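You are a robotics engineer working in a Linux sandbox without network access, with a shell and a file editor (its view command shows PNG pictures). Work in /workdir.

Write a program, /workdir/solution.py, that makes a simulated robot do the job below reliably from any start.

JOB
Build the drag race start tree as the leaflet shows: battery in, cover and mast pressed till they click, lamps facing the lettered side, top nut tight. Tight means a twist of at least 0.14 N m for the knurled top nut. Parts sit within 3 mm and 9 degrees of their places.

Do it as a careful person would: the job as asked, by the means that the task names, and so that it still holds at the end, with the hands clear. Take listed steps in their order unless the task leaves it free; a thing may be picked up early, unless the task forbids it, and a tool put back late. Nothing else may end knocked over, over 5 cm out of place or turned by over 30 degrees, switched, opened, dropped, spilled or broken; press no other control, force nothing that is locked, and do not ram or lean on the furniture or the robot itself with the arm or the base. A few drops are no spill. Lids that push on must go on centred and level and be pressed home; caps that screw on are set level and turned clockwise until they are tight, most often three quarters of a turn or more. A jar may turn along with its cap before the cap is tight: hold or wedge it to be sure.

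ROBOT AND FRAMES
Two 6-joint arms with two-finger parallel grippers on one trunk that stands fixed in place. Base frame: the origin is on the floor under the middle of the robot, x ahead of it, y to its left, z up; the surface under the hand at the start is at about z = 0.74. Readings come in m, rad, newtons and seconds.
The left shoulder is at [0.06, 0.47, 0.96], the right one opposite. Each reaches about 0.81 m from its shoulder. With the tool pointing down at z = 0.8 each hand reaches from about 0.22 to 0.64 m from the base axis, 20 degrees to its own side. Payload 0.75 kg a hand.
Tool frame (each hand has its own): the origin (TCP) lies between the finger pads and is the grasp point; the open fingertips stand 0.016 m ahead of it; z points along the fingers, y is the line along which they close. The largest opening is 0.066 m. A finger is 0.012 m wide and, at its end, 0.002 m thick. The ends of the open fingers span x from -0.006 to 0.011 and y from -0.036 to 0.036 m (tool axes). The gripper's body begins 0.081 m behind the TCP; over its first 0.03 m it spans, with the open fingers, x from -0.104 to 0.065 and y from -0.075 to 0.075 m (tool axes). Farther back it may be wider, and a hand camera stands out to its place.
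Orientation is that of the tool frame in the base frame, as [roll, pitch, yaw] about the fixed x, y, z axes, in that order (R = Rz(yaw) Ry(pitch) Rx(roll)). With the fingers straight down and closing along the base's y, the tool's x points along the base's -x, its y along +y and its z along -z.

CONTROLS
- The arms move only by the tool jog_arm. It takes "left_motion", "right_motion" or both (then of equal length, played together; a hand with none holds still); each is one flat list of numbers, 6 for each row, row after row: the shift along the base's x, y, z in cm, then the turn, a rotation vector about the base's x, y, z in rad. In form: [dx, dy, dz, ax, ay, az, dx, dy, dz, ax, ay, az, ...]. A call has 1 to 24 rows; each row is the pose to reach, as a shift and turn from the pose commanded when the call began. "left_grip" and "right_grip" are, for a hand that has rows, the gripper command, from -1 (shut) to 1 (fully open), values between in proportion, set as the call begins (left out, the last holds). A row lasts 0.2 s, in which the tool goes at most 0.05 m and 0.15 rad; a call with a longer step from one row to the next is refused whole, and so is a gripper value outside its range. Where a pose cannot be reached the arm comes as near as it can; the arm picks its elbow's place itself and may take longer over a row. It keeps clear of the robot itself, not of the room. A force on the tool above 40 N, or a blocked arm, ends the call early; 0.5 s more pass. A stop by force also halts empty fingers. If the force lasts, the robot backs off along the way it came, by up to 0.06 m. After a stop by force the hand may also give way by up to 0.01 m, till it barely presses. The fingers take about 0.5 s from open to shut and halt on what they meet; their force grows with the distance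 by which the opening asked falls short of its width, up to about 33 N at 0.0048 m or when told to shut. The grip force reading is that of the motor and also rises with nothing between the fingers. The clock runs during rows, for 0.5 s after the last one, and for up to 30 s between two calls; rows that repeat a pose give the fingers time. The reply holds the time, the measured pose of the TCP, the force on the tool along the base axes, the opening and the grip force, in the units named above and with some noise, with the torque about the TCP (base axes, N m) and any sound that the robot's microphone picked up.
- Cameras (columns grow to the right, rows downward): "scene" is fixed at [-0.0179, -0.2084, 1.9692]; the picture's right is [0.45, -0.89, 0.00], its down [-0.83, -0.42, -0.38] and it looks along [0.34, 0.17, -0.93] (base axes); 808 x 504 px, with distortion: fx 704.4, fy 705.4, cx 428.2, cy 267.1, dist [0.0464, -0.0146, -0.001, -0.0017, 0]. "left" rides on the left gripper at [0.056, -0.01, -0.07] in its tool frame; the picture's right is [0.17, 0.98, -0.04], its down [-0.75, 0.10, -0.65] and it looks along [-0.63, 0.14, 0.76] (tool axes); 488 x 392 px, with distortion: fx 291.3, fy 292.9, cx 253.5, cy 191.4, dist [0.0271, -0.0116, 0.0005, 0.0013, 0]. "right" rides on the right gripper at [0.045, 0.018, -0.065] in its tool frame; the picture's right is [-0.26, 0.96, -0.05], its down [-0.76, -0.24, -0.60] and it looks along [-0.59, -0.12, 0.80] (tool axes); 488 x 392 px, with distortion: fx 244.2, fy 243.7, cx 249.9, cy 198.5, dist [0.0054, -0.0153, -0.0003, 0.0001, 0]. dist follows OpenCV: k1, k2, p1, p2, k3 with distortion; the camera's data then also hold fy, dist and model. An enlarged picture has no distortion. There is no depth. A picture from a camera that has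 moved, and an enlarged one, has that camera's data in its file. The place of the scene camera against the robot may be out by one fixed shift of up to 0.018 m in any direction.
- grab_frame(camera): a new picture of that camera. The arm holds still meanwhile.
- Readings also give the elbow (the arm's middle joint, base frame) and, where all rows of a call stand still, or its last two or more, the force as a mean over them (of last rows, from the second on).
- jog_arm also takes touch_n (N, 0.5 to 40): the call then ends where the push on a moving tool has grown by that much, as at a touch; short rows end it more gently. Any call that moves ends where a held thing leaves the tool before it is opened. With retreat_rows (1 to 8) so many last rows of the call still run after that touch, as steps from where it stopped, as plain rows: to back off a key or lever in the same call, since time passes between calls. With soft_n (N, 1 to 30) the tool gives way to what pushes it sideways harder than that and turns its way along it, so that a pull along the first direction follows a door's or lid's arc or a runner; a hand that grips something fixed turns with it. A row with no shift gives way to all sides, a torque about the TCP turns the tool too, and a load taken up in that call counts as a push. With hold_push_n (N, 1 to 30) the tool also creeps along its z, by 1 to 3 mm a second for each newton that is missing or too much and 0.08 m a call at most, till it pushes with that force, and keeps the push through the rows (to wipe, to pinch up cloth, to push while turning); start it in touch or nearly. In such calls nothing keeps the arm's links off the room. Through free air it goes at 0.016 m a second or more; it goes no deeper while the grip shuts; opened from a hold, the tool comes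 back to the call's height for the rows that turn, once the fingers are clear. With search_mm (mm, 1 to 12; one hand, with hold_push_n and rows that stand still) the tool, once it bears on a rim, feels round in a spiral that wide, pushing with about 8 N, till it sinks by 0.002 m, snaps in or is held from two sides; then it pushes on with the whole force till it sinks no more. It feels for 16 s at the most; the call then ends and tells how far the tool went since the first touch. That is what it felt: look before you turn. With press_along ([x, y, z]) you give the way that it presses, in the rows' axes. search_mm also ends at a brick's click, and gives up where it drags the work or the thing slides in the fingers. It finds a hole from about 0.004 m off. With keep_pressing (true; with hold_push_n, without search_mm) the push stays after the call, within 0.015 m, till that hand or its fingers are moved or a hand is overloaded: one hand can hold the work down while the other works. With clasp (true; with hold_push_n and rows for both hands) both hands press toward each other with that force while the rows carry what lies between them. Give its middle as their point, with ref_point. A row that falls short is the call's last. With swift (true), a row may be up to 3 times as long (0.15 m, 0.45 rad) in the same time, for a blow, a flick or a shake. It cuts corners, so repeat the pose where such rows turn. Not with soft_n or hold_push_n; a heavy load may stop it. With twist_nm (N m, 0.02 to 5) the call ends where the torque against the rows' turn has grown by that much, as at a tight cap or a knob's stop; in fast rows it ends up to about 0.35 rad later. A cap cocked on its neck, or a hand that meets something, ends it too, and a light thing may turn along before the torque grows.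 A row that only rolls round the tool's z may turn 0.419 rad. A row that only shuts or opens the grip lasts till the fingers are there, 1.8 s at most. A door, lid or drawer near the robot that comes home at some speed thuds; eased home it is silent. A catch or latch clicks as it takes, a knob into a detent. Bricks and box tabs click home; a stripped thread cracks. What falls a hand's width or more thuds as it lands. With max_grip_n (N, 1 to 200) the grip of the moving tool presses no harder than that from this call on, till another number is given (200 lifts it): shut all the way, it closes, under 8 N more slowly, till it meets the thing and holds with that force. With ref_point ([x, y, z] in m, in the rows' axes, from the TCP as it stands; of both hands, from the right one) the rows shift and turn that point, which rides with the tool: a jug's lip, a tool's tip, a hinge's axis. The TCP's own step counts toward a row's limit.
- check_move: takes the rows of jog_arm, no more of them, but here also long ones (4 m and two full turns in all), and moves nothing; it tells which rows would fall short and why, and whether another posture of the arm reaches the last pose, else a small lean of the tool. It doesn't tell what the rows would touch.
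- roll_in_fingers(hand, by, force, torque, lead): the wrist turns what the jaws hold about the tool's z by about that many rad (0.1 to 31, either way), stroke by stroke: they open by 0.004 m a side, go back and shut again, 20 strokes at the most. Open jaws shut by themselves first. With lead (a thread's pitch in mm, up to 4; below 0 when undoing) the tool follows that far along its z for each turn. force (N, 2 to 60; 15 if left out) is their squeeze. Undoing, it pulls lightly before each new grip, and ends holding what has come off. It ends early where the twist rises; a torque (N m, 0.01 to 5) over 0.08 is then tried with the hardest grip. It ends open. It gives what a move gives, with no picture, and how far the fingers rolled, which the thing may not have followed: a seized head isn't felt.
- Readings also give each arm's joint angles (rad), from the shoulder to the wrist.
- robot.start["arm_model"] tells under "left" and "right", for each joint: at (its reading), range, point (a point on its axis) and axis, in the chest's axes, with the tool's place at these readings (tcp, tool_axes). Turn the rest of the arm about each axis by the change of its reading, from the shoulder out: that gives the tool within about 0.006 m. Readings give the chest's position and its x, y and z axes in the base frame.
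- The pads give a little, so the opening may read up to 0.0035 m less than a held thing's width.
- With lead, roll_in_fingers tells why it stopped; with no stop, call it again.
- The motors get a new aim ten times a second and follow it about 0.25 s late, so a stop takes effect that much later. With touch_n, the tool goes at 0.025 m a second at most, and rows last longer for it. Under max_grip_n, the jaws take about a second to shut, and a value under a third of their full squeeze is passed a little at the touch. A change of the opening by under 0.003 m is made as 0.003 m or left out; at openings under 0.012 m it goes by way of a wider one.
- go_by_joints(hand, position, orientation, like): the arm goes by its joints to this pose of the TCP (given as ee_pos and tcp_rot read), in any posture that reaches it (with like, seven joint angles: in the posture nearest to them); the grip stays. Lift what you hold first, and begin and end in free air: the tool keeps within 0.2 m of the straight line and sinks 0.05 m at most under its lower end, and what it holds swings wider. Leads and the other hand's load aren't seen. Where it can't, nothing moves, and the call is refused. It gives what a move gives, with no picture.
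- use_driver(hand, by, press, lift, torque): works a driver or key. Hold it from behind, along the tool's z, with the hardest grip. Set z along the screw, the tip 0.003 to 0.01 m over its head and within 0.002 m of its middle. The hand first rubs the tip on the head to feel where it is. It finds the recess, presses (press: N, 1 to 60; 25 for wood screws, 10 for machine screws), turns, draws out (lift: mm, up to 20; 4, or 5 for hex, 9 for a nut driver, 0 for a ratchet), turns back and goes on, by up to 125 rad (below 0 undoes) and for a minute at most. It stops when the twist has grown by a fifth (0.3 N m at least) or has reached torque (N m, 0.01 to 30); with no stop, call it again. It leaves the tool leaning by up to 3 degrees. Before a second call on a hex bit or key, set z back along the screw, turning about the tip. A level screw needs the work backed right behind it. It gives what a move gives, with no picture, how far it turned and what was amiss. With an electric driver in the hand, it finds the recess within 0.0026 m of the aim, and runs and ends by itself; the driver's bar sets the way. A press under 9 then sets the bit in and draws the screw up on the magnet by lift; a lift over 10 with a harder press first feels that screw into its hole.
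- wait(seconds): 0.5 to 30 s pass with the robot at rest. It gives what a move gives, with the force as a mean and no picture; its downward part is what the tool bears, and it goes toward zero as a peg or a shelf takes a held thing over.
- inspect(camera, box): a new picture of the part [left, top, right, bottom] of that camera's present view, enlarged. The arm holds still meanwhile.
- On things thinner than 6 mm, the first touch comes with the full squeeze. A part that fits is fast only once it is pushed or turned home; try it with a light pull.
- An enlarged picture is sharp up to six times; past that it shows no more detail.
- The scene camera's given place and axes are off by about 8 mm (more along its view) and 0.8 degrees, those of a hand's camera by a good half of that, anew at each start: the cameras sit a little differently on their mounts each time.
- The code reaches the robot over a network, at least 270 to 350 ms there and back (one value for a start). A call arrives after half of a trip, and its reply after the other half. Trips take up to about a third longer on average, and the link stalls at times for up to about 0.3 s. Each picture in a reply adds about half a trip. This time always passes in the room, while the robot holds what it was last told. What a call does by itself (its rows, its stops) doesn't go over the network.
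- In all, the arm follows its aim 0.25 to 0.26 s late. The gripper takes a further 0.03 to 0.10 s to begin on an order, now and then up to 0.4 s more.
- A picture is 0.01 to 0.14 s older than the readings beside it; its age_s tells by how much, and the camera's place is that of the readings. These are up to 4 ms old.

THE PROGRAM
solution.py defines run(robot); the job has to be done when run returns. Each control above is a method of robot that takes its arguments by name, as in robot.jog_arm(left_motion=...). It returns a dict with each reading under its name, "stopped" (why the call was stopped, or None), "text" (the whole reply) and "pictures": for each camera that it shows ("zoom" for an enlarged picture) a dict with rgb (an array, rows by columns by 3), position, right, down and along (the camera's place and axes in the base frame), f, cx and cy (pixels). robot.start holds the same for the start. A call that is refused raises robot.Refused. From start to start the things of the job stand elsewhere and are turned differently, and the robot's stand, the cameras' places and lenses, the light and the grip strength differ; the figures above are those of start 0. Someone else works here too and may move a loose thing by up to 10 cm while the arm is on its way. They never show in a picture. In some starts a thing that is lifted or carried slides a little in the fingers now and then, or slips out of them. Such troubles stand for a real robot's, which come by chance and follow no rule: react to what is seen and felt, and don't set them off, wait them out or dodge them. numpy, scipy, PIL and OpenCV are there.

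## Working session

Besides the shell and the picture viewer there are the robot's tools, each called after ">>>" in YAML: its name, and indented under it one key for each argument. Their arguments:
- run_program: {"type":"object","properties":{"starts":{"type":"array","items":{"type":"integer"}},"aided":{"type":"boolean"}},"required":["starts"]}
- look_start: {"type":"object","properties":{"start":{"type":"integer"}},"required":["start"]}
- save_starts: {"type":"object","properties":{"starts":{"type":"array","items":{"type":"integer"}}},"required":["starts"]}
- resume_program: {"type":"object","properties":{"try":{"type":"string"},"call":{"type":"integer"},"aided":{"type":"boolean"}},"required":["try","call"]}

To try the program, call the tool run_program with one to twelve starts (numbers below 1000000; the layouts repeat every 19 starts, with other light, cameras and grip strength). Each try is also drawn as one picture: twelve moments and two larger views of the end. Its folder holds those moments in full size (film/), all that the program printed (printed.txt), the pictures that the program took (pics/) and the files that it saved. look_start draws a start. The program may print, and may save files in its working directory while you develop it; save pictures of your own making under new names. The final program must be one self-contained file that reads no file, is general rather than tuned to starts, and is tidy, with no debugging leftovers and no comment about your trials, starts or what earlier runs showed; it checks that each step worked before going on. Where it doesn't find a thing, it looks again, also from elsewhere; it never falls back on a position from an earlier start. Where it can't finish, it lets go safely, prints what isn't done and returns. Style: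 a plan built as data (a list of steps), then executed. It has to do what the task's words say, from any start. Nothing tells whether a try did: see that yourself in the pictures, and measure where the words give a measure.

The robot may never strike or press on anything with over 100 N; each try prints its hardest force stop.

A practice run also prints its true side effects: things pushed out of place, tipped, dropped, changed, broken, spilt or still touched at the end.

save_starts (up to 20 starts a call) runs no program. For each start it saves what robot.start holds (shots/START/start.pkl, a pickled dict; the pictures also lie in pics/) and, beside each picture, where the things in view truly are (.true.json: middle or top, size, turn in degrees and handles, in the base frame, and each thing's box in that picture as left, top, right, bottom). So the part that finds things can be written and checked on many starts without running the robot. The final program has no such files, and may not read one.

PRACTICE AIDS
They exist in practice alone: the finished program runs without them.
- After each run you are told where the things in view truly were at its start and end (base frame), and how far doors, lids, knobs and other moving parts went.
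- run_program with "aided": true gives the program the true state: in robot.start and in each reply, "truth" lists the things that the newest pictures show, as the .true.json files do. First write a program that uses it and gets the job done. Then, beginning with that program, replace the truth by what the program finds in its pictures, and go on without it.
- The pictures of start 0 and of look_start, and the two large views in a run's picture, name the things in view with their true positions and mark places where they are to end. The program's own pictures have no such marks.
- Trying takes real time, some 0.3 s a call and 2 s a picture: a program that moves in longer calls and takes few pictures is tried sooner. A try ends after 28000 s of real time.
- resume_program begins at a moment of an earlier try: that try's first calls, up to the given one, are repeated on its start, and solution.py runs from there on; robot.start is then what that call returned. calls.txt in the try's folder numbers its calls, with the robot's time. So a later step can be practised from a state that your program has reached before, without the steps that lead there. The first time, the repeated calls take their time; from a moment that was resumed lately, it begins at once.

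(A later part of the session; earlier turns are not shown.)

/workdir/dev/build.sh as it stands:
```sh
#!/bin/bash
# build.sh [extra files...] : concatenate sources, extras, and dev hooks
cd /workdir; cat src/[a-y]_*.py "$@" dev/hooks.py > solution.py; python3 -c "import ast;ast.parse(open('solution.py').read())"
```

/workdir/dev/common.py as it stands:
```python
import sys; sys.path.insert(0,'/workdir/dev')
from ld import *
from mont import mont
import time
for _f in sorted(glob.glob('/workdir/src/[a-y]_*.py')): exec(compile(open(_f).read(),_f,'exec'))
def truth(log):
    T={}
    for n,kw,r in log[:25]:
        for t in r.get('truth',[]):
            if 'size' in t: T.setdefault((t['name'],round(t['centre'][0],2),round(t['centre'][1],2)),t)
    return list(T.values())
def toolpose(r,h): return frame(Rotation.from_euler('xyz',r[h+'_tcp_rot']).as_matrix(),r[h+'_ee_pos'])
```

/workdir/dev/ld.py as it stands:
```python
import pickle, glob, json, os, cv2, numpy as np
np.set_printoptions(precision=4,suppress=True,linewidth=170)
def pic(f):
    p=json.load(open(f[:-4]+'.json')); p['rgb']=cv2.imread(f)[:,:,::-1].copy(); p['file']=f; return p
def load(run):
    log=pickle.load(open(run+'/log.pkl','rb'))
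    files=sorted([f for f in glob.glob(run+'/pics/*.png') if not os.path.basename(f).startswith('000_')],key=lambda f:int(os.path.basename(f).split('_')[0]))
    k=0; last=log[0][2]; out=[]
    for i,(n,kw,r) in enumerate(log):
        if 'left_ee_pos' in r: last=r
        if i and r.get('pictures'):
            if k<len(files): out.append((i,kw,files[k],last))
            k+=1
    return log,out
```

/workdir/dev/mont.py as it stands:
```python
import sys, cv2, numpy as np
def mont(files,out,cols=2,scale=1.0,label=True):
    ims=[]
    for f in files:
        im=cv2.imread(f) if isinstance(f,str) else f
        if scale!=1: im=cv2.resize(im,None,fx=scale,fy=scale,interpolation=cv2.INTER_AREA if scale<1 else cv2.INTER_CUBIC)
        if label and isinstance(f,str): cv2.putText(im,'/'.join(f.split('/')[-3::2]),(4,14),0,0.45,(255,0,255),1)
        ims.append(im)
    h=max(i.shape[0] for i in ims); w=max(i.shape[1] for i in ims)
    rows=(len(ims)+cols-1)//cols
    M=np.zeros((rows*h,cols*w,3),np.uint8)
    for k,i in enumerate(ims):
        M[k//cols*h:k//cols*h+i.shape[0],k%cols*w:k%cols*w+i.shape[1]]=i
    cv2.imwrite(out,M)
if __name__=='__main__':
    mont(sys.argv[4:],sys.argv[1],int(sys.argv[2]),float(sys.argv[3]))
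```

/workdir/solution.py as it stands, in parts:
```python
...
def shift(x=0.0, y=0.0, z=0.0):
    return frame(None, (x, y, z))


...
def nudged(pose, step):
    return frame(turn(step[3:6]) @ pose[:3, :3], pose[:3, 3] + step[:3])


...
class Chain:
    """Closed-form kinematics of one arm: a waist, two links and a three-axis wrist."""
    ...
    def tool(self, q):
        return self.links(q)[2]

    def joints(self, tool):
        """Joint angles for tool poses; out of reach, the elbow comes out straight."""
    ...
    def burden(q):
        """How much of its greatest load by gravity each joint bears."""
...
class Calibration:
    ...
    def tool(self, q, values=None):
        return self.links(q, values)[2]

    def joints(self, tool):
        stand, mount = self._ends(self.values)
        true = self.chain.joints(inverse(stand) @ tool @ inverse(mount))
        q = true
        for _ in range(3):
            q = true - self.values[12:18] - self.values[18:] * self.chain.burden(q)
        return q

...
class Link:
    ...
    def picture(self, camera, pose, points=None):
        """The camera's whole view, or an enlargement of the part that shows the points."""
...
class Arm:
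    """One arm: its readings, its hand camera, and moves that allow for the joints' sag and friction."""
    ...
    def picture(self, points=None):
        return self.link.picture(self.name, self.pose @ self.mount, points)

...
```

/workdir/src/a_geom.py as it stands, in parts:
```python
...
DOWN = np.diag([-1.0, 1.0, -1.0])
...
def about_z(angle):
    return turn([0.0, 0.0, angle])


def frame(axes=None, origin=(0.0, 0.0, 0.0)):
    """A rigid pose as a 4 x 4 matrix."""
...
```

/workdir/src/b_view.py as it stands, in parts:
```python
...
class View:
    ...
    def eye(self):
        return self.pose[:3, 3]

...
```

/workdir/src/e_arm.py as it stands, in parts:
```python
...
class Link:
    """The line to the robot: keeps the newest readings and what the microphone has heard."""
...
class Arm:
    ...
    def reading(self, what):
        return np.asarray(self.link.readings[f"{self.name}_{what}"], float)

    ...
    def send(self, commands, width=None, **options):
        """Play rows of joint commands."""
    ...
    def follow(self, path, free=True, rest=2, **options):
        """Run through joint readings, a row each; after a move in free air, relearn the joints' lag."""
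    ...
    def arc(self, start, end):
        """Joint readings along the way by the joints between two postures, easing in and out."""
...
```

>>> run_program:
  starts: [1]
  aided: true

```text
start 1: the program ran to its end; ended at 425 s after 233 calls; force stops 0; side effects: none; picture: runs/008_start1/film.png
truly, at the start (base frame, m): start tree base middle [0.464, -0.212, 0.768], turned 68.0 degrees; block battery middle [0.264, -0.178, 0.758], turned 173.0 degrees; red lamp pod middle [0.488, -0.027, 0.759], turned -131.0 degrees; green lamp pod middle [0.364, -0.122, 0.759], turned 171.0 degrees; amber lamp pod middle [0.426, 0.048, 0.759], turned -131.0 degrees; amber lamp pod middle [0.307, 0.054, 0.759], turned -141.0 degrees; amber lamp pod middle [0.3, -0.055, 0.759], turned -66.0 degrees; white lamp pod middle [0.353, -0.307, 0.759], turned -1.0 degrees; battery cover middle [0.348, -0.202, 0.76], turned -29.0 degrees; square mast middle [0.429, -0.354, 0.833], turned -100.0 degrees; knurled top nut middle [0.364, -0.024, 0.759], turned 11.0 degrees; boxed car middle [0.328, -0.501, 0.762], turned -68.0 degrees; start tree leaflet middle [0.636, -0.24, 0.88], turned -99.0 degrees; flat teal box left side middle [0.346, -0.666, 0.749], turned to 0.0 degrees (shut 90.0, open 0.0); flat teal box left back ear middle [0.435, -0.682, 0.749], turned to 0.0 degrees (shut 90.0, open 0.0); flat teal box left lid wing middle [0.521, -0.706, 0.749], turned to 0.0 degrees (shut 90.0, open 0.0)
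truly, at the end (base frame, m): start tree base middle [0.471, -0.151, 0.768], turned 68.0 degrees; red lamp pod middle [0.488, -0.027, 0.759], turned -131.0 degrees; green lamp pod middle [0.463, -0.18, 0.797], turned 69.0 degrees; amber lamp pod middle [0.426, 0.048, 0.759], turned -131.0 degrees; amber lamp pod middle [0.307, 0.054, 0.759], turned -141.0 degrees; amber lamp pod middle [0.3, -0.055, 0.759], turned -66.0 degrees; white lamp pod middle [0.353, -0.307, 0.759], turned -1.0 degrees; battery cover middle [0.486, -0.114, 0.78], turned -111.0 degrees; square mast middle [0.46, -0.179, 0.847], turned -111.0 degrees; knurled top nut middle [0.364, -0.024, 0.759], turned 11.0 degrees; start tree leaflet middle [0.636, -0.24, 0.88], turned -99.0 degrees
truly, parts that move: flat teal box left side turns from 90 (shut) to 0 (open) degrees: 0 at the start, 0 to 0 on the way, 0 at the end; flat teal box left back ear turns from 90 (shut) to 0 (open) degrees: 0 at the start, 0 to 0 on the way, 0 at the end; flat teal box left lid wing turns from 90 (shut) to 0 (open) degrees: 0 at the start, 0 to 0 on the way, 0 at the end; flat teal box back wall turns from 90 (shut) to 0 (open) degrees: -0 at the start, -0 to -0 on the way, -0 at the end
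s [ 1.42  1.14  1.36  0.6  -0.75 -0.28] F [ 0.6 -0.2  5.6] w 10.9
[177] push -0.02 is [ 3.64  3.5   0.96  1.06 -1.11 -0.21] F [ 3.7  1.2 15.2] w 10.9
[178] push -0.028 is [ 5.41  4.9   0.58  1.5  -1.58 -0.2 ] F [-1.  -1.7 22.7] w 11.2
[179]   learn surprise [-0.48  0.49  0.27  0.11 -0.18 -0.05] unc 0.4
[180] inhand mast 0.26 [ 6.72 -0.67  0.07  0.24  3.34 -0.33]
[180] refit base 0.68 [-0.06  0.04 -0.    0.    0.   -0.06]
[180] OFFSET mast [-1.36  6.28  0.71  2.05  1.55  0.18]
[184]   learn surprise [ 0.6  -0.32  0.15 -0.05  0.21  0.02] unc 0.5
[189]   learn surprise [ 1.36  0.56 -0.6   0.07  0.35  0.09] unc 1.0
[189] refit green1 0.94 [ 0.25  0.03 -0.    0.   -0.   -0.15]
[194] down [-0.12  1.18  0.5   0.2  -0.02  0.33]
[197] trim [-0.37 -0.28 -0.69 -0.03 -0.03  0.34]
[198] gripped 20.8 32.9 [-1.03 -1.52 -0.48 -0.44  0.12  0.33]
[199] lifted 20.8
[200]   learn surprise [-0.13  0.11 -0.05  0.01  0.01 -0.1 ] unc 0.7
[201] inhand green1 0.84 [ 0.34 -1.61  0.05 -0.4   0.16 -0.06]
[204] at 0.165 [ 0.12 -1.38 -0.4  -0.03  0.25 -0.09]
[208] trimmed [-0.05  1.4   1.68  0.42 -0.18 -0.09]
[209]   learn surprise [ 1.55  0.59  0.33 -0.26  0.41  0.12] unc 0.7
[210] inhand green1 0.92 [-0.09 -0.19  0.12  0.33 -0.25  0.34]
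[210] refit base 0.74 [ 0.65  2.17 -0.    0.    0.    0.04]
[210] OFFSET green1 [  0.95  -2.99 163.55  -0.5    0.22  -0.17]
[211] at 0.145 [-0.38 -1.28 -2.91 -0.16  0.   -0.03]
[215] trimmed [ 0.35 -0.58  0.19 -0.06 -0.07 -0.04]
[216]   learn surprise [-0.4  -0.46 -0.25  0.1   0.07 -0.11] unc 0.6
[217] inhand green1 0.92 [ 0.04  0.06 -0.03 -0.1   0.01  0.06]
[217] refit base 0.76 [-0.53 -2.29 -0.    0.   -0.   -0.02]
[217] OFFSET green1 [ -0.3    2.46 144.59   0.17   0.24  -0.1 ]
[222] push 0.13 is [  1.     2.87 134.68   0.7   -0.42   0.13] F [8.8 6.4 1.3] w 20.8
[223] push 0.12 is [  0.45   2.   126.89   0.79  -0.54   0.28] F [6.4 6.6 1.7] w 20.8
[224] push 0.11 is [  0.69   2.7  120.47   1.16  -0.77   0.26] F [3.6 2.7 1.8] w 20.8
[225] push 0.08 is [  4.59   4.98 107.15   2.35  -1.93   0.14] F [ 0.9  2.6 16. ] w 20.8
[226] push 0.04 is [ 4.26  3.34 54.98  1.58 -1.17  0.21] F [-0.8  0.   3.4] w 20.8
[227]   learn surprise [-0.46  0.    0.05  0.12 -0.24  0.07] unc 0.5
[228] inhand green1 0.94 [ 1.54  0.46 -0.31 -1.6   3.93  0.15]
[228] refit base 0.80 [ 0.59  2.11 -0.    0.    0.   -0.05]
[228] OFFSET green1 [ 2.59 -0.12 55.28 -1.83  0.96  0.12]
[232]   learn surprise [ 0.7   0.39  0.41 -0.24  0.16  0.01] unc 0.5
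[233] END real 392 s cpu 27 s pics 64
```

```bash
cd /workdir && sed -n '13,135p' runs/008_start1/printed.txt | cut -c1-150
```

```text
[22]   learn surprise [ -0.06 -20.63  -7.26  -0.9   -1.04  -1.29] unc 29.6
[22] mount True [-4.21 -0.31 -4.2  -0.04 -0.19  0.74]
[24]   learn surprise [-1.36  4.05  0.47 -0.66  0.16 -0.1 ] unc 3.1
[24] mount True [0. 0. 0. 0. 0. 0.]
[27]   learn surprise [ 2.36 -0.25  0.08  0.05  0.64 -0.05] unc 1.8
[27] mount True [0. 0. 0. 0. 0. 0.]
[29]   learn surprise [ 0.91 -0.22 -3.14 -0.14 -0.26 -0.07] unc 2.7
[29] refit base 0.80 [-0.11 -0.15 -0.   -0.    0.    0.07]
[32] down [ 0.78 -0.33 -1.19  0.26  0.04  0.15]
[36] trim [-2.19 -1.91 -2.07 -0.2   0.34 -0.19]
[37] gripped 27.799999999999997 32.7 [-2.71 -0.07 -1.79  0.03  0.3  -0.25]
[38] lifted 27.799999999999997
[39]   learn surprise [-0.22 -0.39  0.78  0.38 -0.47  0.16] unc 1.1
[40] inhand base 0.83 [-1.    0.54  0.51 -0.09 -1.11 -0.11]
[45]   learn surprise [ 1.09  0.69 -0.46 -0.34  0.82 -0.14] unc 1.2
[45] refit base 0.78 [ 1.56  0.77 -0.   -0.    0.    0.23]
[48]   learn surprise [-1.29 -0.54 -1.33  0.27 -0.05  0.05] unc 2.8
[48] refit battery 0.86 [-0.2  -0.06 -0.   -0.   -0.    0.02]
[52] down [ 0.38 -0.73  0.12 -0.43  0.11  0.29]
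[55] trim [0.28 0.16 0.41 0.08 0.21 0.07]
[56] gripped 25.2 33.4 [ 0.48  0.21  0.42  0.04  0.03 -0.1 ]
[57] lifted 25.2
[58]   learn surprise [-0.07 -0.06  0.07 -0.09 -0.06 -0.  ] unc 1.0
[59] inhand battery 0.84 [-0.48  0.14  0.13  0.39  0.05 -0.08]
[62] at 0.025 [-0.05  2.77  1.87  0.23  0.07 -0.31]
[66] trimmed [ 0.5   0.14 -0.89 -0.2  -0.03 -0.07]
[67]   learn surprise [-0.58 -0.22  0.15  0.09  0.12  0.02] unc 1.2
[68] inhand battery 0.83 [ 0.09  0.16 -0.28 -0.19 -0.4   0.11]
[68] refit base 0.78 [ 0.01 -0.2  -0.    0.   -0.   -0.03]
[68] OFFSET battery [-1.23  0.04 26.32  0.4  -0.28  0.01]
[69] at 0.008 [ 0.17 -1.24 -0.14 -0.1  -0.02 -0.27]
[73] trimmed [ 1.84  0.32  1.83  0.15 -0.23  0.01]
[74]   learn surprise [ 0.11 -0.03  0.08  0.18  0.14 -0.01] unc 0.8
[75] inhand battery 0.89 [ 0.11 -0.   -0.14  0.21  0.19  0.13]
[75] refit base 0.81 [ 0.09 -0.11 -0.    0.    0.    0.  ]
[75] OFFSET battery [-2.   -0.15  6.4  -0.14  0.61 -0.16]
[80] push 0.003 is [ 1.84  0.93  8.29  0.28 -0.32  0.03] F [ 7.8  5.9 -2.6] w 25.2
[81] push 0 is [ 2.77  2.06  8.28  0.46 -0.58  0.03] F [ 7.3  5.5 -1.9] w 25.2
[82] push -0.003 is [ 3.38  2.98  8.38  0.72 -0.74  0.04] F [ 4.   2.4 -0.9] w 25.2
[83]   learn surprise [-0.17 -0.14  0.11 -0.07 -0.13 -0.2 ] unc 0.8
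[84] inhand battery 0.93 [ 0.03  0.05 -0.06 -0.19 -0.   -0.16]
[84] refit base 0.80 [-0.32 -0.03 -0.    0.    0.   -0.18]
[84] OFFSET battery [ 3.43  2.92  8.54  0.83 -0.91  0.18]
[88]   learn surprise [ 0.25 -0.28  0.03 -0.04  0.08  0.2 ] unc 0.7
[92]   learn surprise [ 0.05 -0.16 -0.49  0.13  0.1   0.01] unc 0.8
[92] refit cover 0.90 [ 0.07 -0.02 -0.   -0.    0.    0.12]
[98] down [ 0.94  1.88  1.53  0.12 -0.38 -0.1 ]
[102] trim [-0.19  1.07 -0.17  0.33 -0.08 -0.09]
[103] gripped 38.0 32.9 [-0.21  1.16 -0.18  0.36  0.03  0.36]
[104] lifted 38.0
[105]   learn surprise [ 0.19  0.06 -0.02  0.02 -0.03  0.02] unc 0.6
[106] inhand cover 0.97 [ 0.06 -0.84 -0.43 -0.02  0.17  0.35]
[109] at 0.025 [ 2.07 -0.65  0.62 -0.19 -0.35 -0.57]
[113] trimmed [-1.57 -1.53  0.2  -0.37  0.27 -0.06]
[114]   learn surprise [-0.17  1.31 -1.73 -0.88  0.43  0.29] unc 0.6
[115] inhand cover 0.96 [ 0.01  0.16 -0.08 -0.2   0.04  0.16]
[115] refit base 0.65 [ 0.05  1.69  0.   -0.   -0.    0.49]
[115] OFFSET cover [ 1.5   0.82 23.17 -0.3   0.15 -0.31]
[116] at 0.008 [ 0.2   1.19  0.2   0.19 -0.03  0.36]
[120] trimmed [-1.57 -1.19 -0.68 -0.32  0.33 -0.16]
[121]   learn surprise [ 0.01 -0.2   2.37  0.4  -0.51 -0.29] unc 0.6
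[122] inhand cover 0.94 [ 0.01  0.03 -0.04 -0.02  0.05 -0.01]
[122] refit base 0.84 [ 0.38 -2.13  0.   -0.    0.   -0.11]
[122] OFFSET cover [ 1.33  3.34 11.07  0.74 -0.81 -0.01]
[127] push 0.003 is [ 1.49  0.37  7.19  0.3  -0.32  0.27] F [-0.9 -0.1  3. ] w 38.0
[128] push 0 is [ 0.88  0.01  5.6   0.15 -0.18  0.27] F [-8.6 -6.3  5.4] w 38.0
[129] push -0.004 is [ 1.35  0.55  5.39  0.3  -0.31  0.39] F [1.9 1.4 9.3] w 38.0
[130] push -0.01 is [ 1.96  0.7   4.59  0.4  -0.38  0.39] F [-6.1 -5.2 14.3] w 38.0
[131] push -0.016 is [ 2.85  1.05  3.18  0.62 -0.48  0.11] F [-2.4 -2.7 18.4] w 38.0
[132] push -0.022 is [ 3.05  1.09  2.97  0.62 -0.48  0.11] F [-7.8 -8.  24.8] w 38.0
[133] push -0.028 is [ 3.29  1.12  2.78  0.6  -0.59  0.12] F [-13.6 -11.8  30.3] w 38.0
[134]   learn surprise [-0.52 -0.48  0.3   0.04 -0.07 -0.06] unc 0.6
[135] inhand cover 0.96 [ 1.24 -0.22 -0.54  0.7   4.03 -0.21]
[135] refit base 0.72 [-0.02  0.44  0.   -0.    0.   -0.11]
[135] OFFSET cover [1.47 0.25 3.61 0.77 3.42 0.36]
[139]   learn surprise [ 0.61 -0.23 -0.83  0.37  0.17  0.05] unc 0.6
[143]   learn surprise [ 0.37 -1.01  0.06 -0.28 -0.27 -0.02] unc 1.0
[143] refit mast 0.74 [ 0.02 -0.06  0.    0.   -0.   -0.29]
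[145] down [ 0.14  1.44  0.65  0.26 -0.04  0.  ]
[149] trim [ 0.72  0.45 -0.03  0.1  -0.33  0.19]
[150] gripped 10.9 33.1 [ 0.69  0.55 -0.03  0.21 -0.32  0.19]
[151] lifted 10.9
[152]   learn surprise [ 0.22 -0.34 -0.18  0.05  0.05 -0.03] unc 0.7
[153] inhand mast 0.74 [-0.35 -0.16 -0.19 -0.25 -0.66  0.07]
[155] at 0.04 [ 0.57  0.72  1.81  0.45 -0.16  0.04]
[159] trimmed [-0.45  0.3  -1.77  0.08  0.01 -0.11]
[160]   learn surprise [0.16 1.1  0.31 0.   0.16 0.03] unc 0.5
[161] inhand mast 0.93 [-0.06 -0.4  -0.12  0.21 -0.01  0.17]
[161] refit base 0.71 [-0.3   0.82 -0.    0.    0.    0.08]
[161] OFFSET mast [ 0.56 -0.41 42.22 -0.29  0.18 -0.1 ]
[162] at 0.023 [-1.54 -1.08 -1.62 -0.22  0.29  0.26]
[164] trimmed [-0.11  0.1   0.38  0.07 -0.05 -0.04]
[165]   learn surprise [ 0.13 -0.2  -0.14 -0.02  0.07  0.01] unc 0.4
[166] inhand mast 0.91 [-0.02 -0.11  0.04  0.05  0.03  0.02]
[166] refit base 0.76 [-0.05 -0.3  -0.    0.    0.    0.  ]
[166] OFFSET mast [ 0.16 -0.13 22.45 -0.13  0.16  0.03]
[171] push 0.018 is [-0.79 -0.65 18.85  0.02  0.02 -0.12] F [10.6  5.7 -1.1] w 10.9
[172] push 0.012 is [-0.24 -0.64 15.76  0.11 -0.17 -0.17] F [8.2 3.8 0.9] w 10.9
[173] push 0.005 is [ 0.79  0.5  12.95  0.46 -0.51 -0.21] F [4.4 1.4 1.8] w 10.9
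[174] push 0 is [ 1.01  0.75 12.45  0.57 -0.52 -0.21] F [-0.1 -1.6  4.5] w 10.9
[175] push -0.005 is [ 1.44  1.19  6.45  0.61 -0.64 -0.3 ] F [ 1.6 -0.3  3.3] w 10.9
[176] push -0.012 is [ 1.42  1.14  1.36  0.6  -0.75 -0.28] F [ 0.6 -0.2  5.6] w 10.9
[177] push -0.02 is [ 3.64  3.5   0.96  1.06 -1.11 -0.21] F [ 3.7  1.2 15.2] w 10.9
[178] push -0.028 is [ 5.41  4.9   0.58  1.5  -1.58 -0.2 ] F [-1.  -1.7 22.7] w 11.2
[179]   learn surprise [-0.48  0.49  0.27  0.11 -0.18 -0.05] unc 0.4
[180] inhand mast 0.26 [ 6.72 -0.67  0.07  0.24  3.34 -0.33]
[180] refit base 0.68 [-0.06  0.04 -0.    0.    0.   -0.06]
[180] OFFSET mast [-1.36  6.28  0.71  2.05  1.55  0.18]
[184]   learn surprise [ 0.6  -0.32  0.15 -0.05  0.21  0.02] unc 0.5
[189]   learn surprise [ 1.36  0.56 -0.6   0.07  0.35  0.09] unc 1.0
[189] refit green1 0.94 [ 0.25  0.03 -0.    0.   -0.   -0.15]
[194] down [-0.12  1.18  0.5   0.2  -0.02  0.33]
[197] trim [-0.37 -0.28 -0.69 -0.03 -0.03  0.34]
[198] gripped 20.8 32.9 [-1.03 -1.52 -0.48 -0.44  0.12  0.33]
[199] lifted 20.8
[200]   learn surprise [-0.13  0.11 -0.05  0.01  0.01 -0.1 ] unc 0.7
[201] inhand green1 0.84 [ 0.34 -1.61  0.05 -0.4   0.16 -0.06]
[204] at 0.165 [ 0.12 -1.38 -0.4  -0.03  0.25 -0.09]
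[208] trimmed [-0.05  1.4   1.68  0.42 -0.18 -0.09]
[209]   learn surprise [ 1.55  0.59  0.33 -0.26  0.41  0.12] unc 0.7
[210] inhand green1 0.92 [-0.09 -0.19  0.12  0.33 -0.25  0.34]
[210] refit base 0.74 [ 0.65  2.17 -0.    0.    0.    0.04]
[210] OFFSET green1 [  0.95  -2.99 163.55  -0.5    0.22  -0.17]
```

```bash
cd /workdir && ls runs/008_start1/dbg*jpg | wc -l; python3 dev/mont.py tmp/a.png 5 0.64 $(ls runs/008_start1/dbg*{held,check,after}.jpg | sort | tail -20)
```

```text
26
```

View /workdir/tmp/a.png

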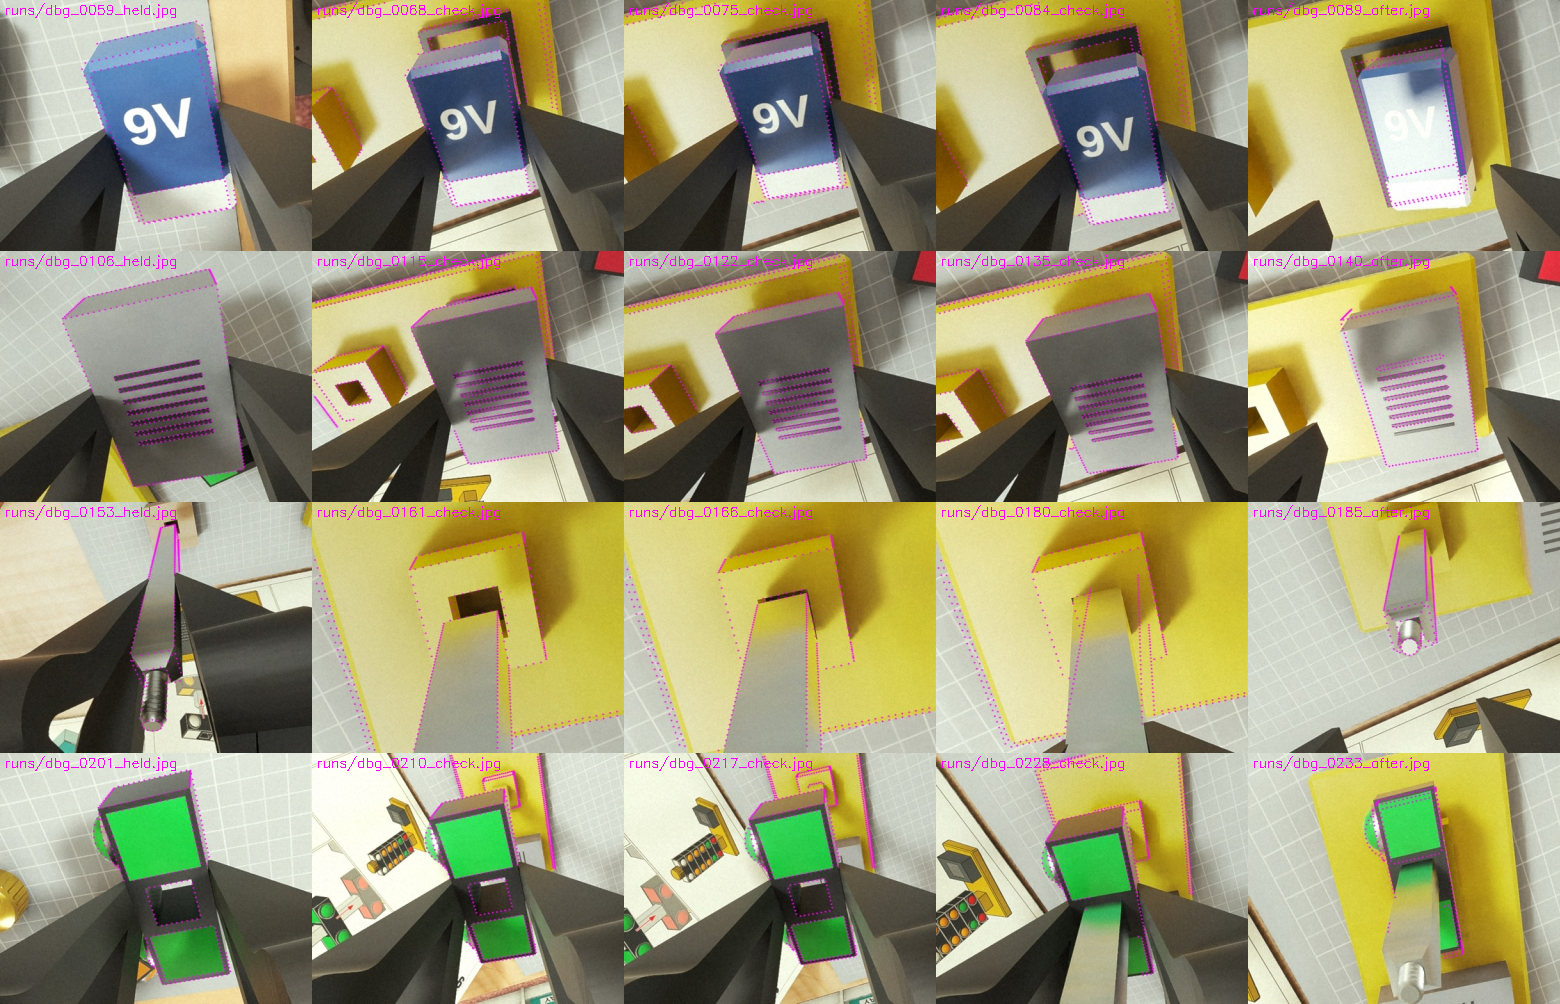

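```bash
cd /workdir
cat > dev/t13.py <<'E'
exec(open('dev/common.py').read())
def cmds(run,h='right'):
    log=pickle.load(open(run+'/log.pkl','rb')); s=log[0][2]
    ch=Chain(s['arm_model'][h],shift(*s['chest position'])); q=ch.joints(toolpose(s,h)); aim=ch.tool(q-Arm.SAG*ch.burden(q)); out=[]
    for i,(n,kw,r) in enumerate(log):
        if n=='jog_arm' and h+'_motion' in kw:
            rows=np.array(kw[h+'_motion']).reshape(-1,6)/[100,100,100,1,1,1]; P=np.array([nudged(aim,x) for x in rows]); aim=P[-1]
            out.append((i,ch.joints(P),ch.joints(toolpose(r,h)),r))
    return ch,out
if __name__=='__main__':
    np.set_printoptions(precision=1,formatter={'float':lambda x:'%6.1f'%x})
    ch,out=cmds('runs/008_start1')
    for a,b in zip(out,out[1:]):
        if 29<b[0]<37 or 60<b[0]<83 or 107<b[0]<127 or 160<b[0]<171: print(b[0],len(b[1]),'dcmd',(b[1][-1]-a[1][-1])*1e3,'dq',(b[2]-a[2])*1e3,'cmd-q',(b[1][-1]-b[2])*1e3)
    print(out[-1][3].keys())
E
python3 dev/t13.py
```

```text
30 6 dcmd [  10.1   42.3   34.5   16.0  -74.2   -6.4] dq [   2.9   39.9   40.5   11.7  -74.2    6.3] cmd-q [   7.7  -10.8    2.0   -0.8   -7.8   -0.3]
31 3 dcmd [   0.8    0.2  -15.5   -3.0   -5.5   -7.2] dq [  -0.1   -0.4    0.9    3.2  -14.0  -10.1] cmd-q [   8.6  -10.2  -14.4   -7.0    0.6    2.6]
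32 7 dcmd [   1.0   42.1   12.5   -3.9  -34.1   10.9] dq [   4.3   40.1    0.3   -8.8  -28.6   11.9] cmd-q [   5.2   -8.2   -2.1   -2.0   -4.8    1.6]
33 3 dcmd [  -9.2    1.9    1.6    8.4   -4.7  -15.4] dq [  -0.1    3.0   -0.1   11.3   -8.3  -18.0] cmd-q [  -4.0   -9.3   -0.5   -4.9   -1.2    4.3]
34 3 dcmd [  -3.7   -7.1    0.5  -10.3    8.4   15.8] dq [  -2.9   -0.9    2.4   -8.6    3.1    9.3] cmd-q [  -4.8  -15.6   -2.3   -6.7    4.1   10.7]
35 3 dcmd [  -0.3   -5.0   -6.7    6.8   -6.3    0.1] dq [   0.3    0.8   -0.7    3.2    4.5    5.4] cmd-q [  -5.4  -21.5   -8.3   -3.1   -6.7    5.4]
36 3 dcmd [  -0.8   -9.5   -7.9   -4.4   -4.7  -13.7] dq [  -0.1   -1.0   -8.9   -2.3   -3.2   -7.7] cmd-q [  -6.1  -29.9   -7.2   -5.2   -8.2   -0.6]
61 20 dcmd [-104.4  364.5  -34.0   -0.6 -332.0  595.6] dq [-104.1  371.8  -60.7    0.5 -324.3  605.1] cmd-q [  -3.6  -16.4    6.3   -3.8   -7.4   -1.4]
62 4 dcmd [   5.7    4.0    5.5   -5.2   -1.5    6.1] dq [   0.1   -0.0   19.8   -8.8   -9.6   -1.6] cmd-q [   2.0  -12.4   -8.1   -0.3    0.8    6.3]
63 3 dcmd [   2.2  -22.6  -16.1    8.4   -3.9    6.5] dq [   0.3   -0.2   -3.1   11.6   -5.3    3.7] cmd-q [   3.9  -34.7  -21.1   -3.5    2.2    9.1]
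64 3 dcmd [   1.3   -0.5   -1.6  -11.6    8.2    1.7] dq [  -0.4   -0.7   -4.1   -9.0    9.0    2.5] cmd-q [   5.6  -34.5  -18.6   -6.1    1.3    8.3]
65 3 dcmd [   2.2   22.2   -0.6    4.8   -7.4    0.1] dq [   0.8    0.4   -0.8   -1.9   -6.6    5.3] cmd-q [   7.0  -12.7  -18.4    0.5    0.6    3.1]
66 3 dcmd [   1.6    1.2   -0.2    2.5    9.5  -12.8] dq [   0.8   -0.6    0.4    5.7    7.0   -7.8] cmd-q [   7.7  -10.9  -19.1   -2.7    3.1   -2.0]
69 9 dcmd [  -7.7   37.4   -8.5   -4.0  -25.5   -1.0] dq [  -0.2   39.9  -13.7    0.6  -18.9   -5.0] cmd-q [   0.2  -13.3  -13.9   -7.3   -3.5    2.1]
70 3 dcmd [  -1.3   -2.7    8.9   -1.7    7.7   11.8] dq [   0.2   -1.1    5.6   -0.5   -3.7    0.2] cmd-q [  -1.2  -14.9  -10.6   -8.5    7.8   13.6]
71 3 dcmd [  -1.4  -18.4   -3.7   -0.9    1.8    3.7] dq [  -0.6    0.2   -1.4    0.2   14.0   10.5] cmd-q [  -2.0  -33.5  -12.9   -9.6   -4.4    6.8]
72 3 dcmd [  -0.8   -1.4   -1.0   -1.2  -15.1  -14.6] dq [   0.4    0.5   -2.4   -5.0  -17.1   -7.0] cmd-q [  -3.3  -35.4  -11.4   -5.9   -2.4   -0.7]
73 3 dcmd [  -1.0   -0.5    8.6    8.1   12.6    5.3] dq [   0.3   -0.9    7.7    5.2    4.2    1.5] cmd-q [  -4.6  -35.1  -10.5   -3.0    6.0    3.1]
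76 3 dcmd [  -0.3   -2.6   -1.6  -10.9   -8.5   -4.8] dq [   0.0    0.1    2.9  -10.9   -9.2    0.6] cmd-q [  -4.9  -37.7  -15.1   -3.0    6.7   -2.3]
77 3 dcmd [   1.5   -3.4   -1.2    8.4    7.9   -0.4] dq [  -0.4   -2.5    0.3    4.5    4.8   -1.9] cmd-q [  -3.1  -38.7  -16.6    0.9    9.8   -0.8]
78 3 dcmd [   2.1   -1.6   -0.9   -2.0   -7.3    6.1] dq [  -0.6    0.2    1.1    5.5    1.8    0.6] cmd-q [  -0.4  -40.5  -18.5   -6.6    0.7    4.7]
79 3 dcmd [   2.5   -2.0   -1.4   -5.0   -4.8   -1.9] dq [   0.5   -1.7   -3.4   -6.9   -9.3    1.8] cmd-q [   1.6  -40.8  -16.5   -4.7    5.2    1.0]
80 4 dcmd [   0.5    7.0    5.1    0.8   -5.9   -1.3] dq [  -0.5   -0.1    0.2   -0.3   -1.4   -2.4] cmd-q [   2.6  -33.7  -11.6   -3.6    0.7    2.1]
81 3 dcmd [  -0.0    4.7    1.4   -0.0   -6.1    0.0] dq [   0.6    1.1   -2.0   -1.4   -4.6    1.0] cmd-q [   2.0  -30.0   -8.1   -2.2   -0.9    1.0]
82 4 dcmd [  -0.0    4.8    1.3   -0.0   -6.1    0.0] dq [  -0.1   -0.4    0.6    1.0   -5.5   -0.6] cmd-q [   2.1  -24.8   -7.5   -3.1   -1.5    1.6]
108 19 dcmd [ -23.3  323.1   11.9   -0.2 -327.5  554.7] dq [ -24.3  328.5  -16.4   -1.0 -317.0  561.4] cmd-q [  -3.7  -10.9    0.8   -1.5   -4.1   -0.5]
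109 4 dcmd [  -3.5    5.7    2.5   -6.3    6.6  -10.9] dq [  -2.4    4.1    7.8    0.7   -0.7  -13.8] cmd-q [  -4.9   -9.3   -4.5   -8.5    3.2    2.4]
110 3 dcmd [  -1.6   -7.6  -11.3   -6.0   -7.2   18.0] dq [   0.3   -0.2   -4.7  -10.8   -1.6   15.5] cmd-q [  -6.8  -16.7  -11.0   -3.7   -2.4    4.9]
111 3 dcmd [  -1.2    8.5    6.1    8.1    7.7  -12.1] dq [  -1.5    1.6    1.8    5.8    1.0   -4.2] cmd-q [  -6.5   -9.8   -6.7   -1.3    4.3   -3.0]
112 3 dcmd [  -0.1  -10.7   -5.8   -6.7    0.7   -0.6] dq [  -0.8    0.6    2.0    1.3    5.2   -3.2] cmd-q [  -5.8  -21.1  -14.5   -9.3   -0.2   -0.4]
113 3 dcmd [   3.1  -11.3   -4.7   -2.7  -10.3   10.3] dq [   0.2    1.4   -7.3   -2.6   -9.6    1.0] cmd-q [  -2.8  -33.9  -11.9   -9.4   -1.0    9.0]
116 8 dcmd [   2.8   30.7   47.9    6.5  -50.1  -13.3] dq [   0.0    8.0   38.5   -0.4  -49.3    1.2] cmd-q [  -0.0  -11.3   -2.5   -2.5   -1.8   -5.5]
117 3 dcmd [   0.6    0.0   -8.4    1.6   -3.8   -6.1] dq [   0.1    1.2    1.8   -1.2   -4.9   -1.6] cmd-q [   0.5  -12.5  -12.7    0.3   -0.6  -10.1]
118 3 dcmd [   0.6  -22.5   -4.3    2.6   -0.3   -4.4] dq [  -0.0    1.7   -3.8    4.0   -3.7   -8.4] cmd-q [   1.1  -36.7  -13.2   -1.1    2.8   -6.1]
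119 3 dcmd [   0.3   -1.7   -0.5   -3.0   11.3   11.3] dq [  -0.4   -2.0   -3.0   -0.1   16.6   -0.1] cmd-q [   1.7  -36.4  -10.7   -3.9   -2.6    5.2]
120 3 dcmd [   0.7   16.4    0.3   -2.3  -12.4    3.3] dq [   0.3    0.1   -0.1   -1.5  -14.9    0.7] cmd-q [   2.1  -20.1  -10.2   -4.7    0.0    7.9]
123 3 dcmd [  -9.2    8.9   14.3    5.4   14.4  -11.5] dq [   0.2    2.5    6.0    0.4   14.0    0.1] cmd-q [  -7.3  -13.7   -1.9    0.2    0.4   -3.7]
124 3 dcmd [  -3.0    0.8  -14.9    1.3  -12.5   -3.6] dq [  -3.9    3.0   -8.6    4.0   -6.0   -9.2] cmd-q [  -6.3  -15.9   -8.1   -2.4   -6.1    1.9]
125 3 dcmd [   3.0    1.1    5.1   -6.7   10.1   12.7] dq [   0.1    2.6   -2.0   -0.5    9.4    9.3] cmd-q [  -3.4  -17.4   -1.0   -8.5   -5.4    5.2]
126 3 dcmd [   2.9   -1.2   -2.5   -1.3   -6.6  -12.4] dq [  -0.2   -1.3    1.8   -8.8  -13.7   -0.5] cmd-q [  -0.3  -17.3   -5.3   -1.0    1.6   -6.7]
162 9 dcmd [   3.2   32.3   59.9    6.5  -69.0  -10.2] dq [   0.3   11.7   40.5    0.6  -64.5    2.3] cmd-q [  -0.4  -14.0    1.0   -4.0   -3.8   -1.8]
163 3 dcmd [   2.2    1.8    2.1    0.7    9.8   -4.2] dq [  -0.3    2.8    1.8    1.1    6.0   -2.6] cmd-q [   2.1  -15.1    1.2   -4.4    0.0   -3.4]
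164 3 dcmd [   1.5  -10.8    0.2   -0.8   -6.4   -1.8] dq [   0.4   -1.1    2.2   -0.5   -3.8   -2.5] cmd-q [   3.2  -24.7   -0.8   -4.7   -2.6   -2.8]
167 3 dcmd [   0.5  -12.5    0.2   -0.8    1.6    6.8] dq [  -0.3    1.0   -1.7    0.4    3.5   -1.4] cmd-q [   4.0  -38.2    1.2   -5.9   -4.5    5.4]
168 3 dcmd [   0.7   -1.3    0.3   -2.3   -1.6    2.2] dq [  -0.4   -0.1    3.3   -0.4   -5.9   -0.4] cmd-q [   5.1  -39.4   -1.8   -7.8   -0.2    8.1]
169 3 dcmd [   1.2   -2.4   -4.4   -0.2    6.8    2.7] dq [   0.7   -3.7    0.5   -1.1    1.2    1.0] cmd-q [   5.6  -38.0   -6.7   -6.9    5.4    9.7]
170 3 dcmd [   0.7    1.8    5.4    3.3   -2.7    1.9] dq [  -0.4    0.1   -0.1    1.1    2.0    1.3] cmd-q [   6.7  -36.3   -1.2   -4.7    0.8   10.2]
dict_keys(['stopped', 'text', 'time', 'left_ee_pos', 'left_tcp_rot', 'left_ft_force', 'left_mean force', 'left_moment', 'left_width', 'left_grip_force', 'left_joint angles', 'left_elbow', 'right_ee_pos', 'right_tcp_rot', 'right_ft_force', 'right_mean force', 'right_moment', 'right_width', 'right_grip_force', 'right_joint angles', 'right_elbow', "right joints allow a turn about the tool's z of", 'chest position', 'chest axes', 'truth', 'pictures'])
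```

```bash
cd /workdir && cat dev/x4.py | sed -n 1,40p; cat > dev/t14.py <<'E'
__name__='x'; exec(open('dev/t13.py').read())
np.set_printoptions(precision=1,formatter={'float':lambda x:'%6.1f'%x})
ch,out=cmds('runs/008_start1')
J=np.array([np.array(o[3]['right_joint angles'])[[0,1,3,4,5,6]] for o in out]); Q=np.array([o[2] for o in out])
print('q-J mean',(Q-J).mean(0)*1e3,'std',(Q-J).std(0)*1e3); J+=(Q-J).mean(0)
print('pos diff std',(ch.tool(J)[:,:3,3]-ch.tool(Q)[:,:3,3]).std(0)*1e3)
for k in range(1,len(out)):
    a,b=out[k-1],out[k]
    if 32<b[0]<38 or 68<b[0]<83 or 162<b[0]<171: print(b[0],len(b[1]),'dcmd',(b[1][-1]-a[1][-1])*1e3,'dq',(J[k]-J[k-1])*1e3,'cmd-q',(b[1][-1]-J[k])*1e3)
E
python3 dev/t14.py
```

```text
def toolpose(r,h): return frame(Rotation.from_euler('xyz',r[h+'_tcp_rot']).as_matrix(),r[h+'_ee_pos'])
def run(robot):
    r=Rec(robot); s=robot.start
    chest=frame(None,s['chest position'])
    ch={h:Chain(s['arm_model'][h],chest) for h in ('left','right')}
    aim={}
    def goq(h,q,hold=0,**kw):
        q0=ch[h].joints(aim[h]); n=1
        while True:
            P=ch[h].tool(np.linspace(q0,q,n+1)); g=np.array([gap(a,b) for a,b in zip(P,P[1:])])
            if norm(g[:,:3]).max()<0.04 and norm(g[:,3:]).max()<0.14: break
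            n+=1
        P=list(P[1:])+[P[-1]]*hold
        for k in range(0,len(P),20):
            rows=np.array([gap(aim[h],p) for p in P[k:k+20]])*[100,100,100,1,1,1]
            o=r.jog_arm(**{h+'_motion':rows.ravel().tolist()},**kw); aim[h]=P[k:k+20][-1]
        return ch[h].joints(toolpose(o,h))
    ident=[]
    try:
        park={}
        for h,sg in (('left',1),('right',-1)):
            p=[0.3,sg*0.45,1.05]
            o=r.go_by_joints(hand=h,position=p,orientation=[np.pi,0,np.pi],like=s[h+'_joint angles']); aim[h]=frame(DOWN,p)
            park[h]=ch[h].joints(frame(about_z(sg*1.4)@DOWN,[0.1,sg*0.70,1.03]))
            goq(h,park[h])

        h='right'
        q0=np.array([0.3,0.35,1.5,0,1.3,0.]); d=np.array([1,1,-1.5,0,1,1.])
        for step,kw,hold in ((0.002,{},0),(0.005,{},0),(0.01,{},0),(0.02,{},0),(0.04,{},0),(0.02,{},4),(0.02,dict(touch_n=30),0)):
            goq(h,q0-d*0.08); goq(h,q0)
            out=[]
            for i in range(1,13):
                q=q0+d*step*i
                a=goq(h,q,hold=hold,**kw); r.wait(seconds=0.5); a2=ch[h].joints(toolpose(r.last,h)); b=goq(h,q)
                ident.append((step,str(kw),hold,q,a,a2,b))
    finally:
        r.save(); pickle.dump(ident,open('ident.pkl','wb'))
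q-J mean [  -0.2  195.7 -194.8   -0.1   -1.3    0.4] std [   0.7    0.8    1.2    1.1    1.2    1.1]
pos diff std [   0.3    0.3    0.3]
33 3 dcmd [  -9.2    1.9    1.6    8.4   -4.7  -15.4] dq [   0.0    2.0    0.0   12.0   -7.0  -19.0] cmd-q [  -3.4   -9.0   -1.5   -5.2   -2.0    6.1]
34 3 dcmd [  -3.7   -7.1    0.5  -10.3    8.4   15.8] dq [  -3.0    0.0    2.0   -8.0    3.0   11.0] cmd-q [  -4.1  -16.1   -3.0   -7.6    3.4   11.0]
35 3 dcmd [  -0.3   -5.0   -6.7    6.8   -6.3    0.1] dq [   0.0    0.0   -2.0    3.0    6.0    5.0] cmd-q [  -4.4  -21.1   -7.7   -3.8   -8.8    6.1]
36 3 dcmd [  -0.8   -9.5   -7.9   -4.4   -4.7  -13.7] dq [   0.0    0.0   -9.0   -2.0   -6.0   -9.0] cmd-q [  -5.2  -30.7   -6.6   -6.2   -7.5    1.4]
37 3 dcmd [   0.0    0.0    0.0    0.0    0.0    0.0] dq [  -2.0    0.0    2.0   -5.0    4.0    0.0] cmd-q [  -3.2  -30.7   -8.6   -1.2  -11.5    1.4]
69 9 dcmd [  -7.7   37.4   -8.5   -4.0  -25.5   -1.0] dq [   0.0   39.0  -11.0    0.0  -23.0   -5.0] cmd-q [   1.0  -13.6  -15.6   -7.7   -1.1    3.7]
70 3 dcmd [  -1.3   -2.7    8.9   -1.7    7.7   11.8] dq [   0.0    0.0    2.0    0.0    0.0    2.0] cmd-q [  -0.2  -16.3   -8.7   -9.4    6.5   13.5]
71 3 dcmd [  -1.4  -18.4   -3.7   -0.9    1.8    3.7] dq [   0.0    0.0    0.0   -1.0   12.0   10.0] cmd-q [  -1.6  -34.7  -12.4   -9.3   -3.7    7.2]
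72 3 dcmd [  -0.8   -1.4   -1.0   -1.2  -15.1  -14.6] dq [   0.0    0.0   -2.0   -4.0  -17.0   -7.0] cmd-q [  -2.4  -36.1  -11.4   -6.5   -1.8   -0.3]
73 3 dcmd [  -1.0   -0.5    8.6    8.1   12.6    5.3] dq [   0.0    0.0    5.0    7.0    7.0    0.0] cmd-q [  -3.4  -36.6   -7.8   -5.4    3.8    5.0]
76 3 dcmd [  -0.3   -2.6   -1.6  -10.9   -8.5   -4.8] dq [   0.0   -2.0    7.0  -12.0  -11.0    0.0] cmd-q [  -3.7  -37.2  -16.4   -4.3    6.3    0.2]
77 3 dcmd [   1.5   -3.4   -1.2    8.4    7.9   -0.4] dq [   0.0   -2.0    0.0    5.0    4.0    0.0] cmd-q [  -2.2  -38.6  -17.6   -0.9   10.2   -0.2]
78 3 dcmd [   2.1   -1.6   -0.9   -2.0   -7.3    6.1] dq [   0.0    0.0    0.0    4.0    1.0    2.0] cmd-q [  -0.1  -40.2  -18.4   -6.8    1.9    3.8]
79 3 dcmd [   2.5   -2.0   -1.4   -5.0   -4.8   -1.9] dq [   0.0   -2.0   -3.0   -6.0   -8.0    0.0] cmd-q [   2.4  -40.2  -16.9   -5.9    5.1    2.0]
80 4 dcmd [   0.5    7.0    5.1    0.8   -5.9   -1.3] dq [   0.0    0.0    0.0   -1.0   -2.0    0.0] cmd-q [   2.9  -33.2  -11.7   -4.0    1.2    0.6]
81 3 dcmd [  -0.0    4.7    1.4   -0.0   -6.1    0.0] dq [   0.0    0.0   -2.0    0.0   -5.0    0.0] cmd-q [   2.9  -28.5   -8.3   -4.0    0.0    0.6]
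82 4 dcmd [  -0.0    4.8    1.3   -0.0   -6.1    0.0] dq [   0.0    0.0    2.0    0.0   -5.0    0.0] cmd-q [   2.9  -23.7   -9.1   -4.0   -1.0    0.6]
163 3 dcmd [   2.2    1.8    2.1    0.7    9.8   -4.2] dq [   0.0    3.0    2.0    0.0    9.0   -3.0] cmd-q [   1.3  -14.1   -0.0   -5.2   -0.1   -1.9]
164 3 dcmd [   1.5  -10.8    0.2   -0.8   -6.4   -1.8] dq [   0.0    0.0    0.0    0.0   -2.0   -2.0] cmd-q [   2.8  -24.8    0.1   -6.0   -4.5   -1.7]
167 3 dcmd [   0.5  -12.5    0.2   -0.8    1.6    6.8] dq [   0.0    0.0    0.0    0.0    0.0    0.0] cmd-q [   3.3  -37.3    0.4   -6.8   -2.9    5.0]
168 3 dcmd [   0.7   -1.3    0.3   -2.3   -1.6    2.2] dq [   0.0    0.0    3.0    0.0   -5.0    0.0] cmd-q [   4.0  -38.6   -2.3   -9.1    0.5    7.3]
169 3 dcmd [   1.2   -2.4   -4.4   -0.2    6.8    2.7] dq [   0.0   -3.0    0.0    0.0    2.0    0.0] cmd-q [   5.2  -38.0   -6.7   -9.3    5.3    9.9]
170 3 dcmd [   0.7    1.8    5.4    3.3   -2.7    1.9] dq [   0.0    0.0    0.0    0.0    2.0    2.0] cmd-q [   5.9  -36.1   -1.3   -6.0    0.6    9.8]
```

```bash
cd /workdir && cat > dev/x7.py <<'E'
def run(robot):
    link=Link(robot); arms=[Arm(link,'left'),Arm(link,'right')]
    a=arms[1]; arms[0].follow(arms[0].arc(arms[0].q,arms[0].chain.joints(frame(about_z(1.4)@DOWN,[0.1,0.75,1.03]))))
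    q0=np.array([0.5,0.55,1.3,0,1.3,0.]); a.follow(a.arc(a.q,q0))
    J=lambda:a.reading('joint angles')[[0,1,3,4,5,6]]
    out=_DBG.setdefault('id',{})
    def series(name,steps,rows=1,hold=0,**kw):
        j0=J(); c0=a.aim; L=[]
        for d in steps:
            a.send([a.aim+np.array(d)*1e-3*min(1,(k+1)/rows) for k in range(rows+hold)],**kw); L.append(((a.aim-c0)*1e3,(J()-j0)*1e3))
        out[name]=np.array(L)
    Z=np.zeros(6); E=np.eye(6)
    series('zero',[Z]*8,3)
    series('tiny6',[E[5]*0.1]*12,1)
    series('j6',[E[5]*10]*12,1)
    series('j6hold',[E[5]*10]*12,1,2)
    series('j5',[E[4]*1.5]*14+[-E[4]*1.5]*14,1)
    series('j1',[E[0]*1.5]*14+[-E[0]*1.5]*14,1)
    series('j2',[E[1]*3]*14+[-E[1]*3]*14,1)
    series('j5hold',[E[4]*1.5]*14+[-E[4]*1.5]*14,1,2)
    series('j5rows',[E[4]*6]*10+[-E[4]*6]*10,6,0)
    series('j5touch',[E[4]*1.5]*14+[-E[4]*1.5]*14,1,0,touch_n=30)
E
dev/build.sh dev/x7.py
```

```text
(no output)
```

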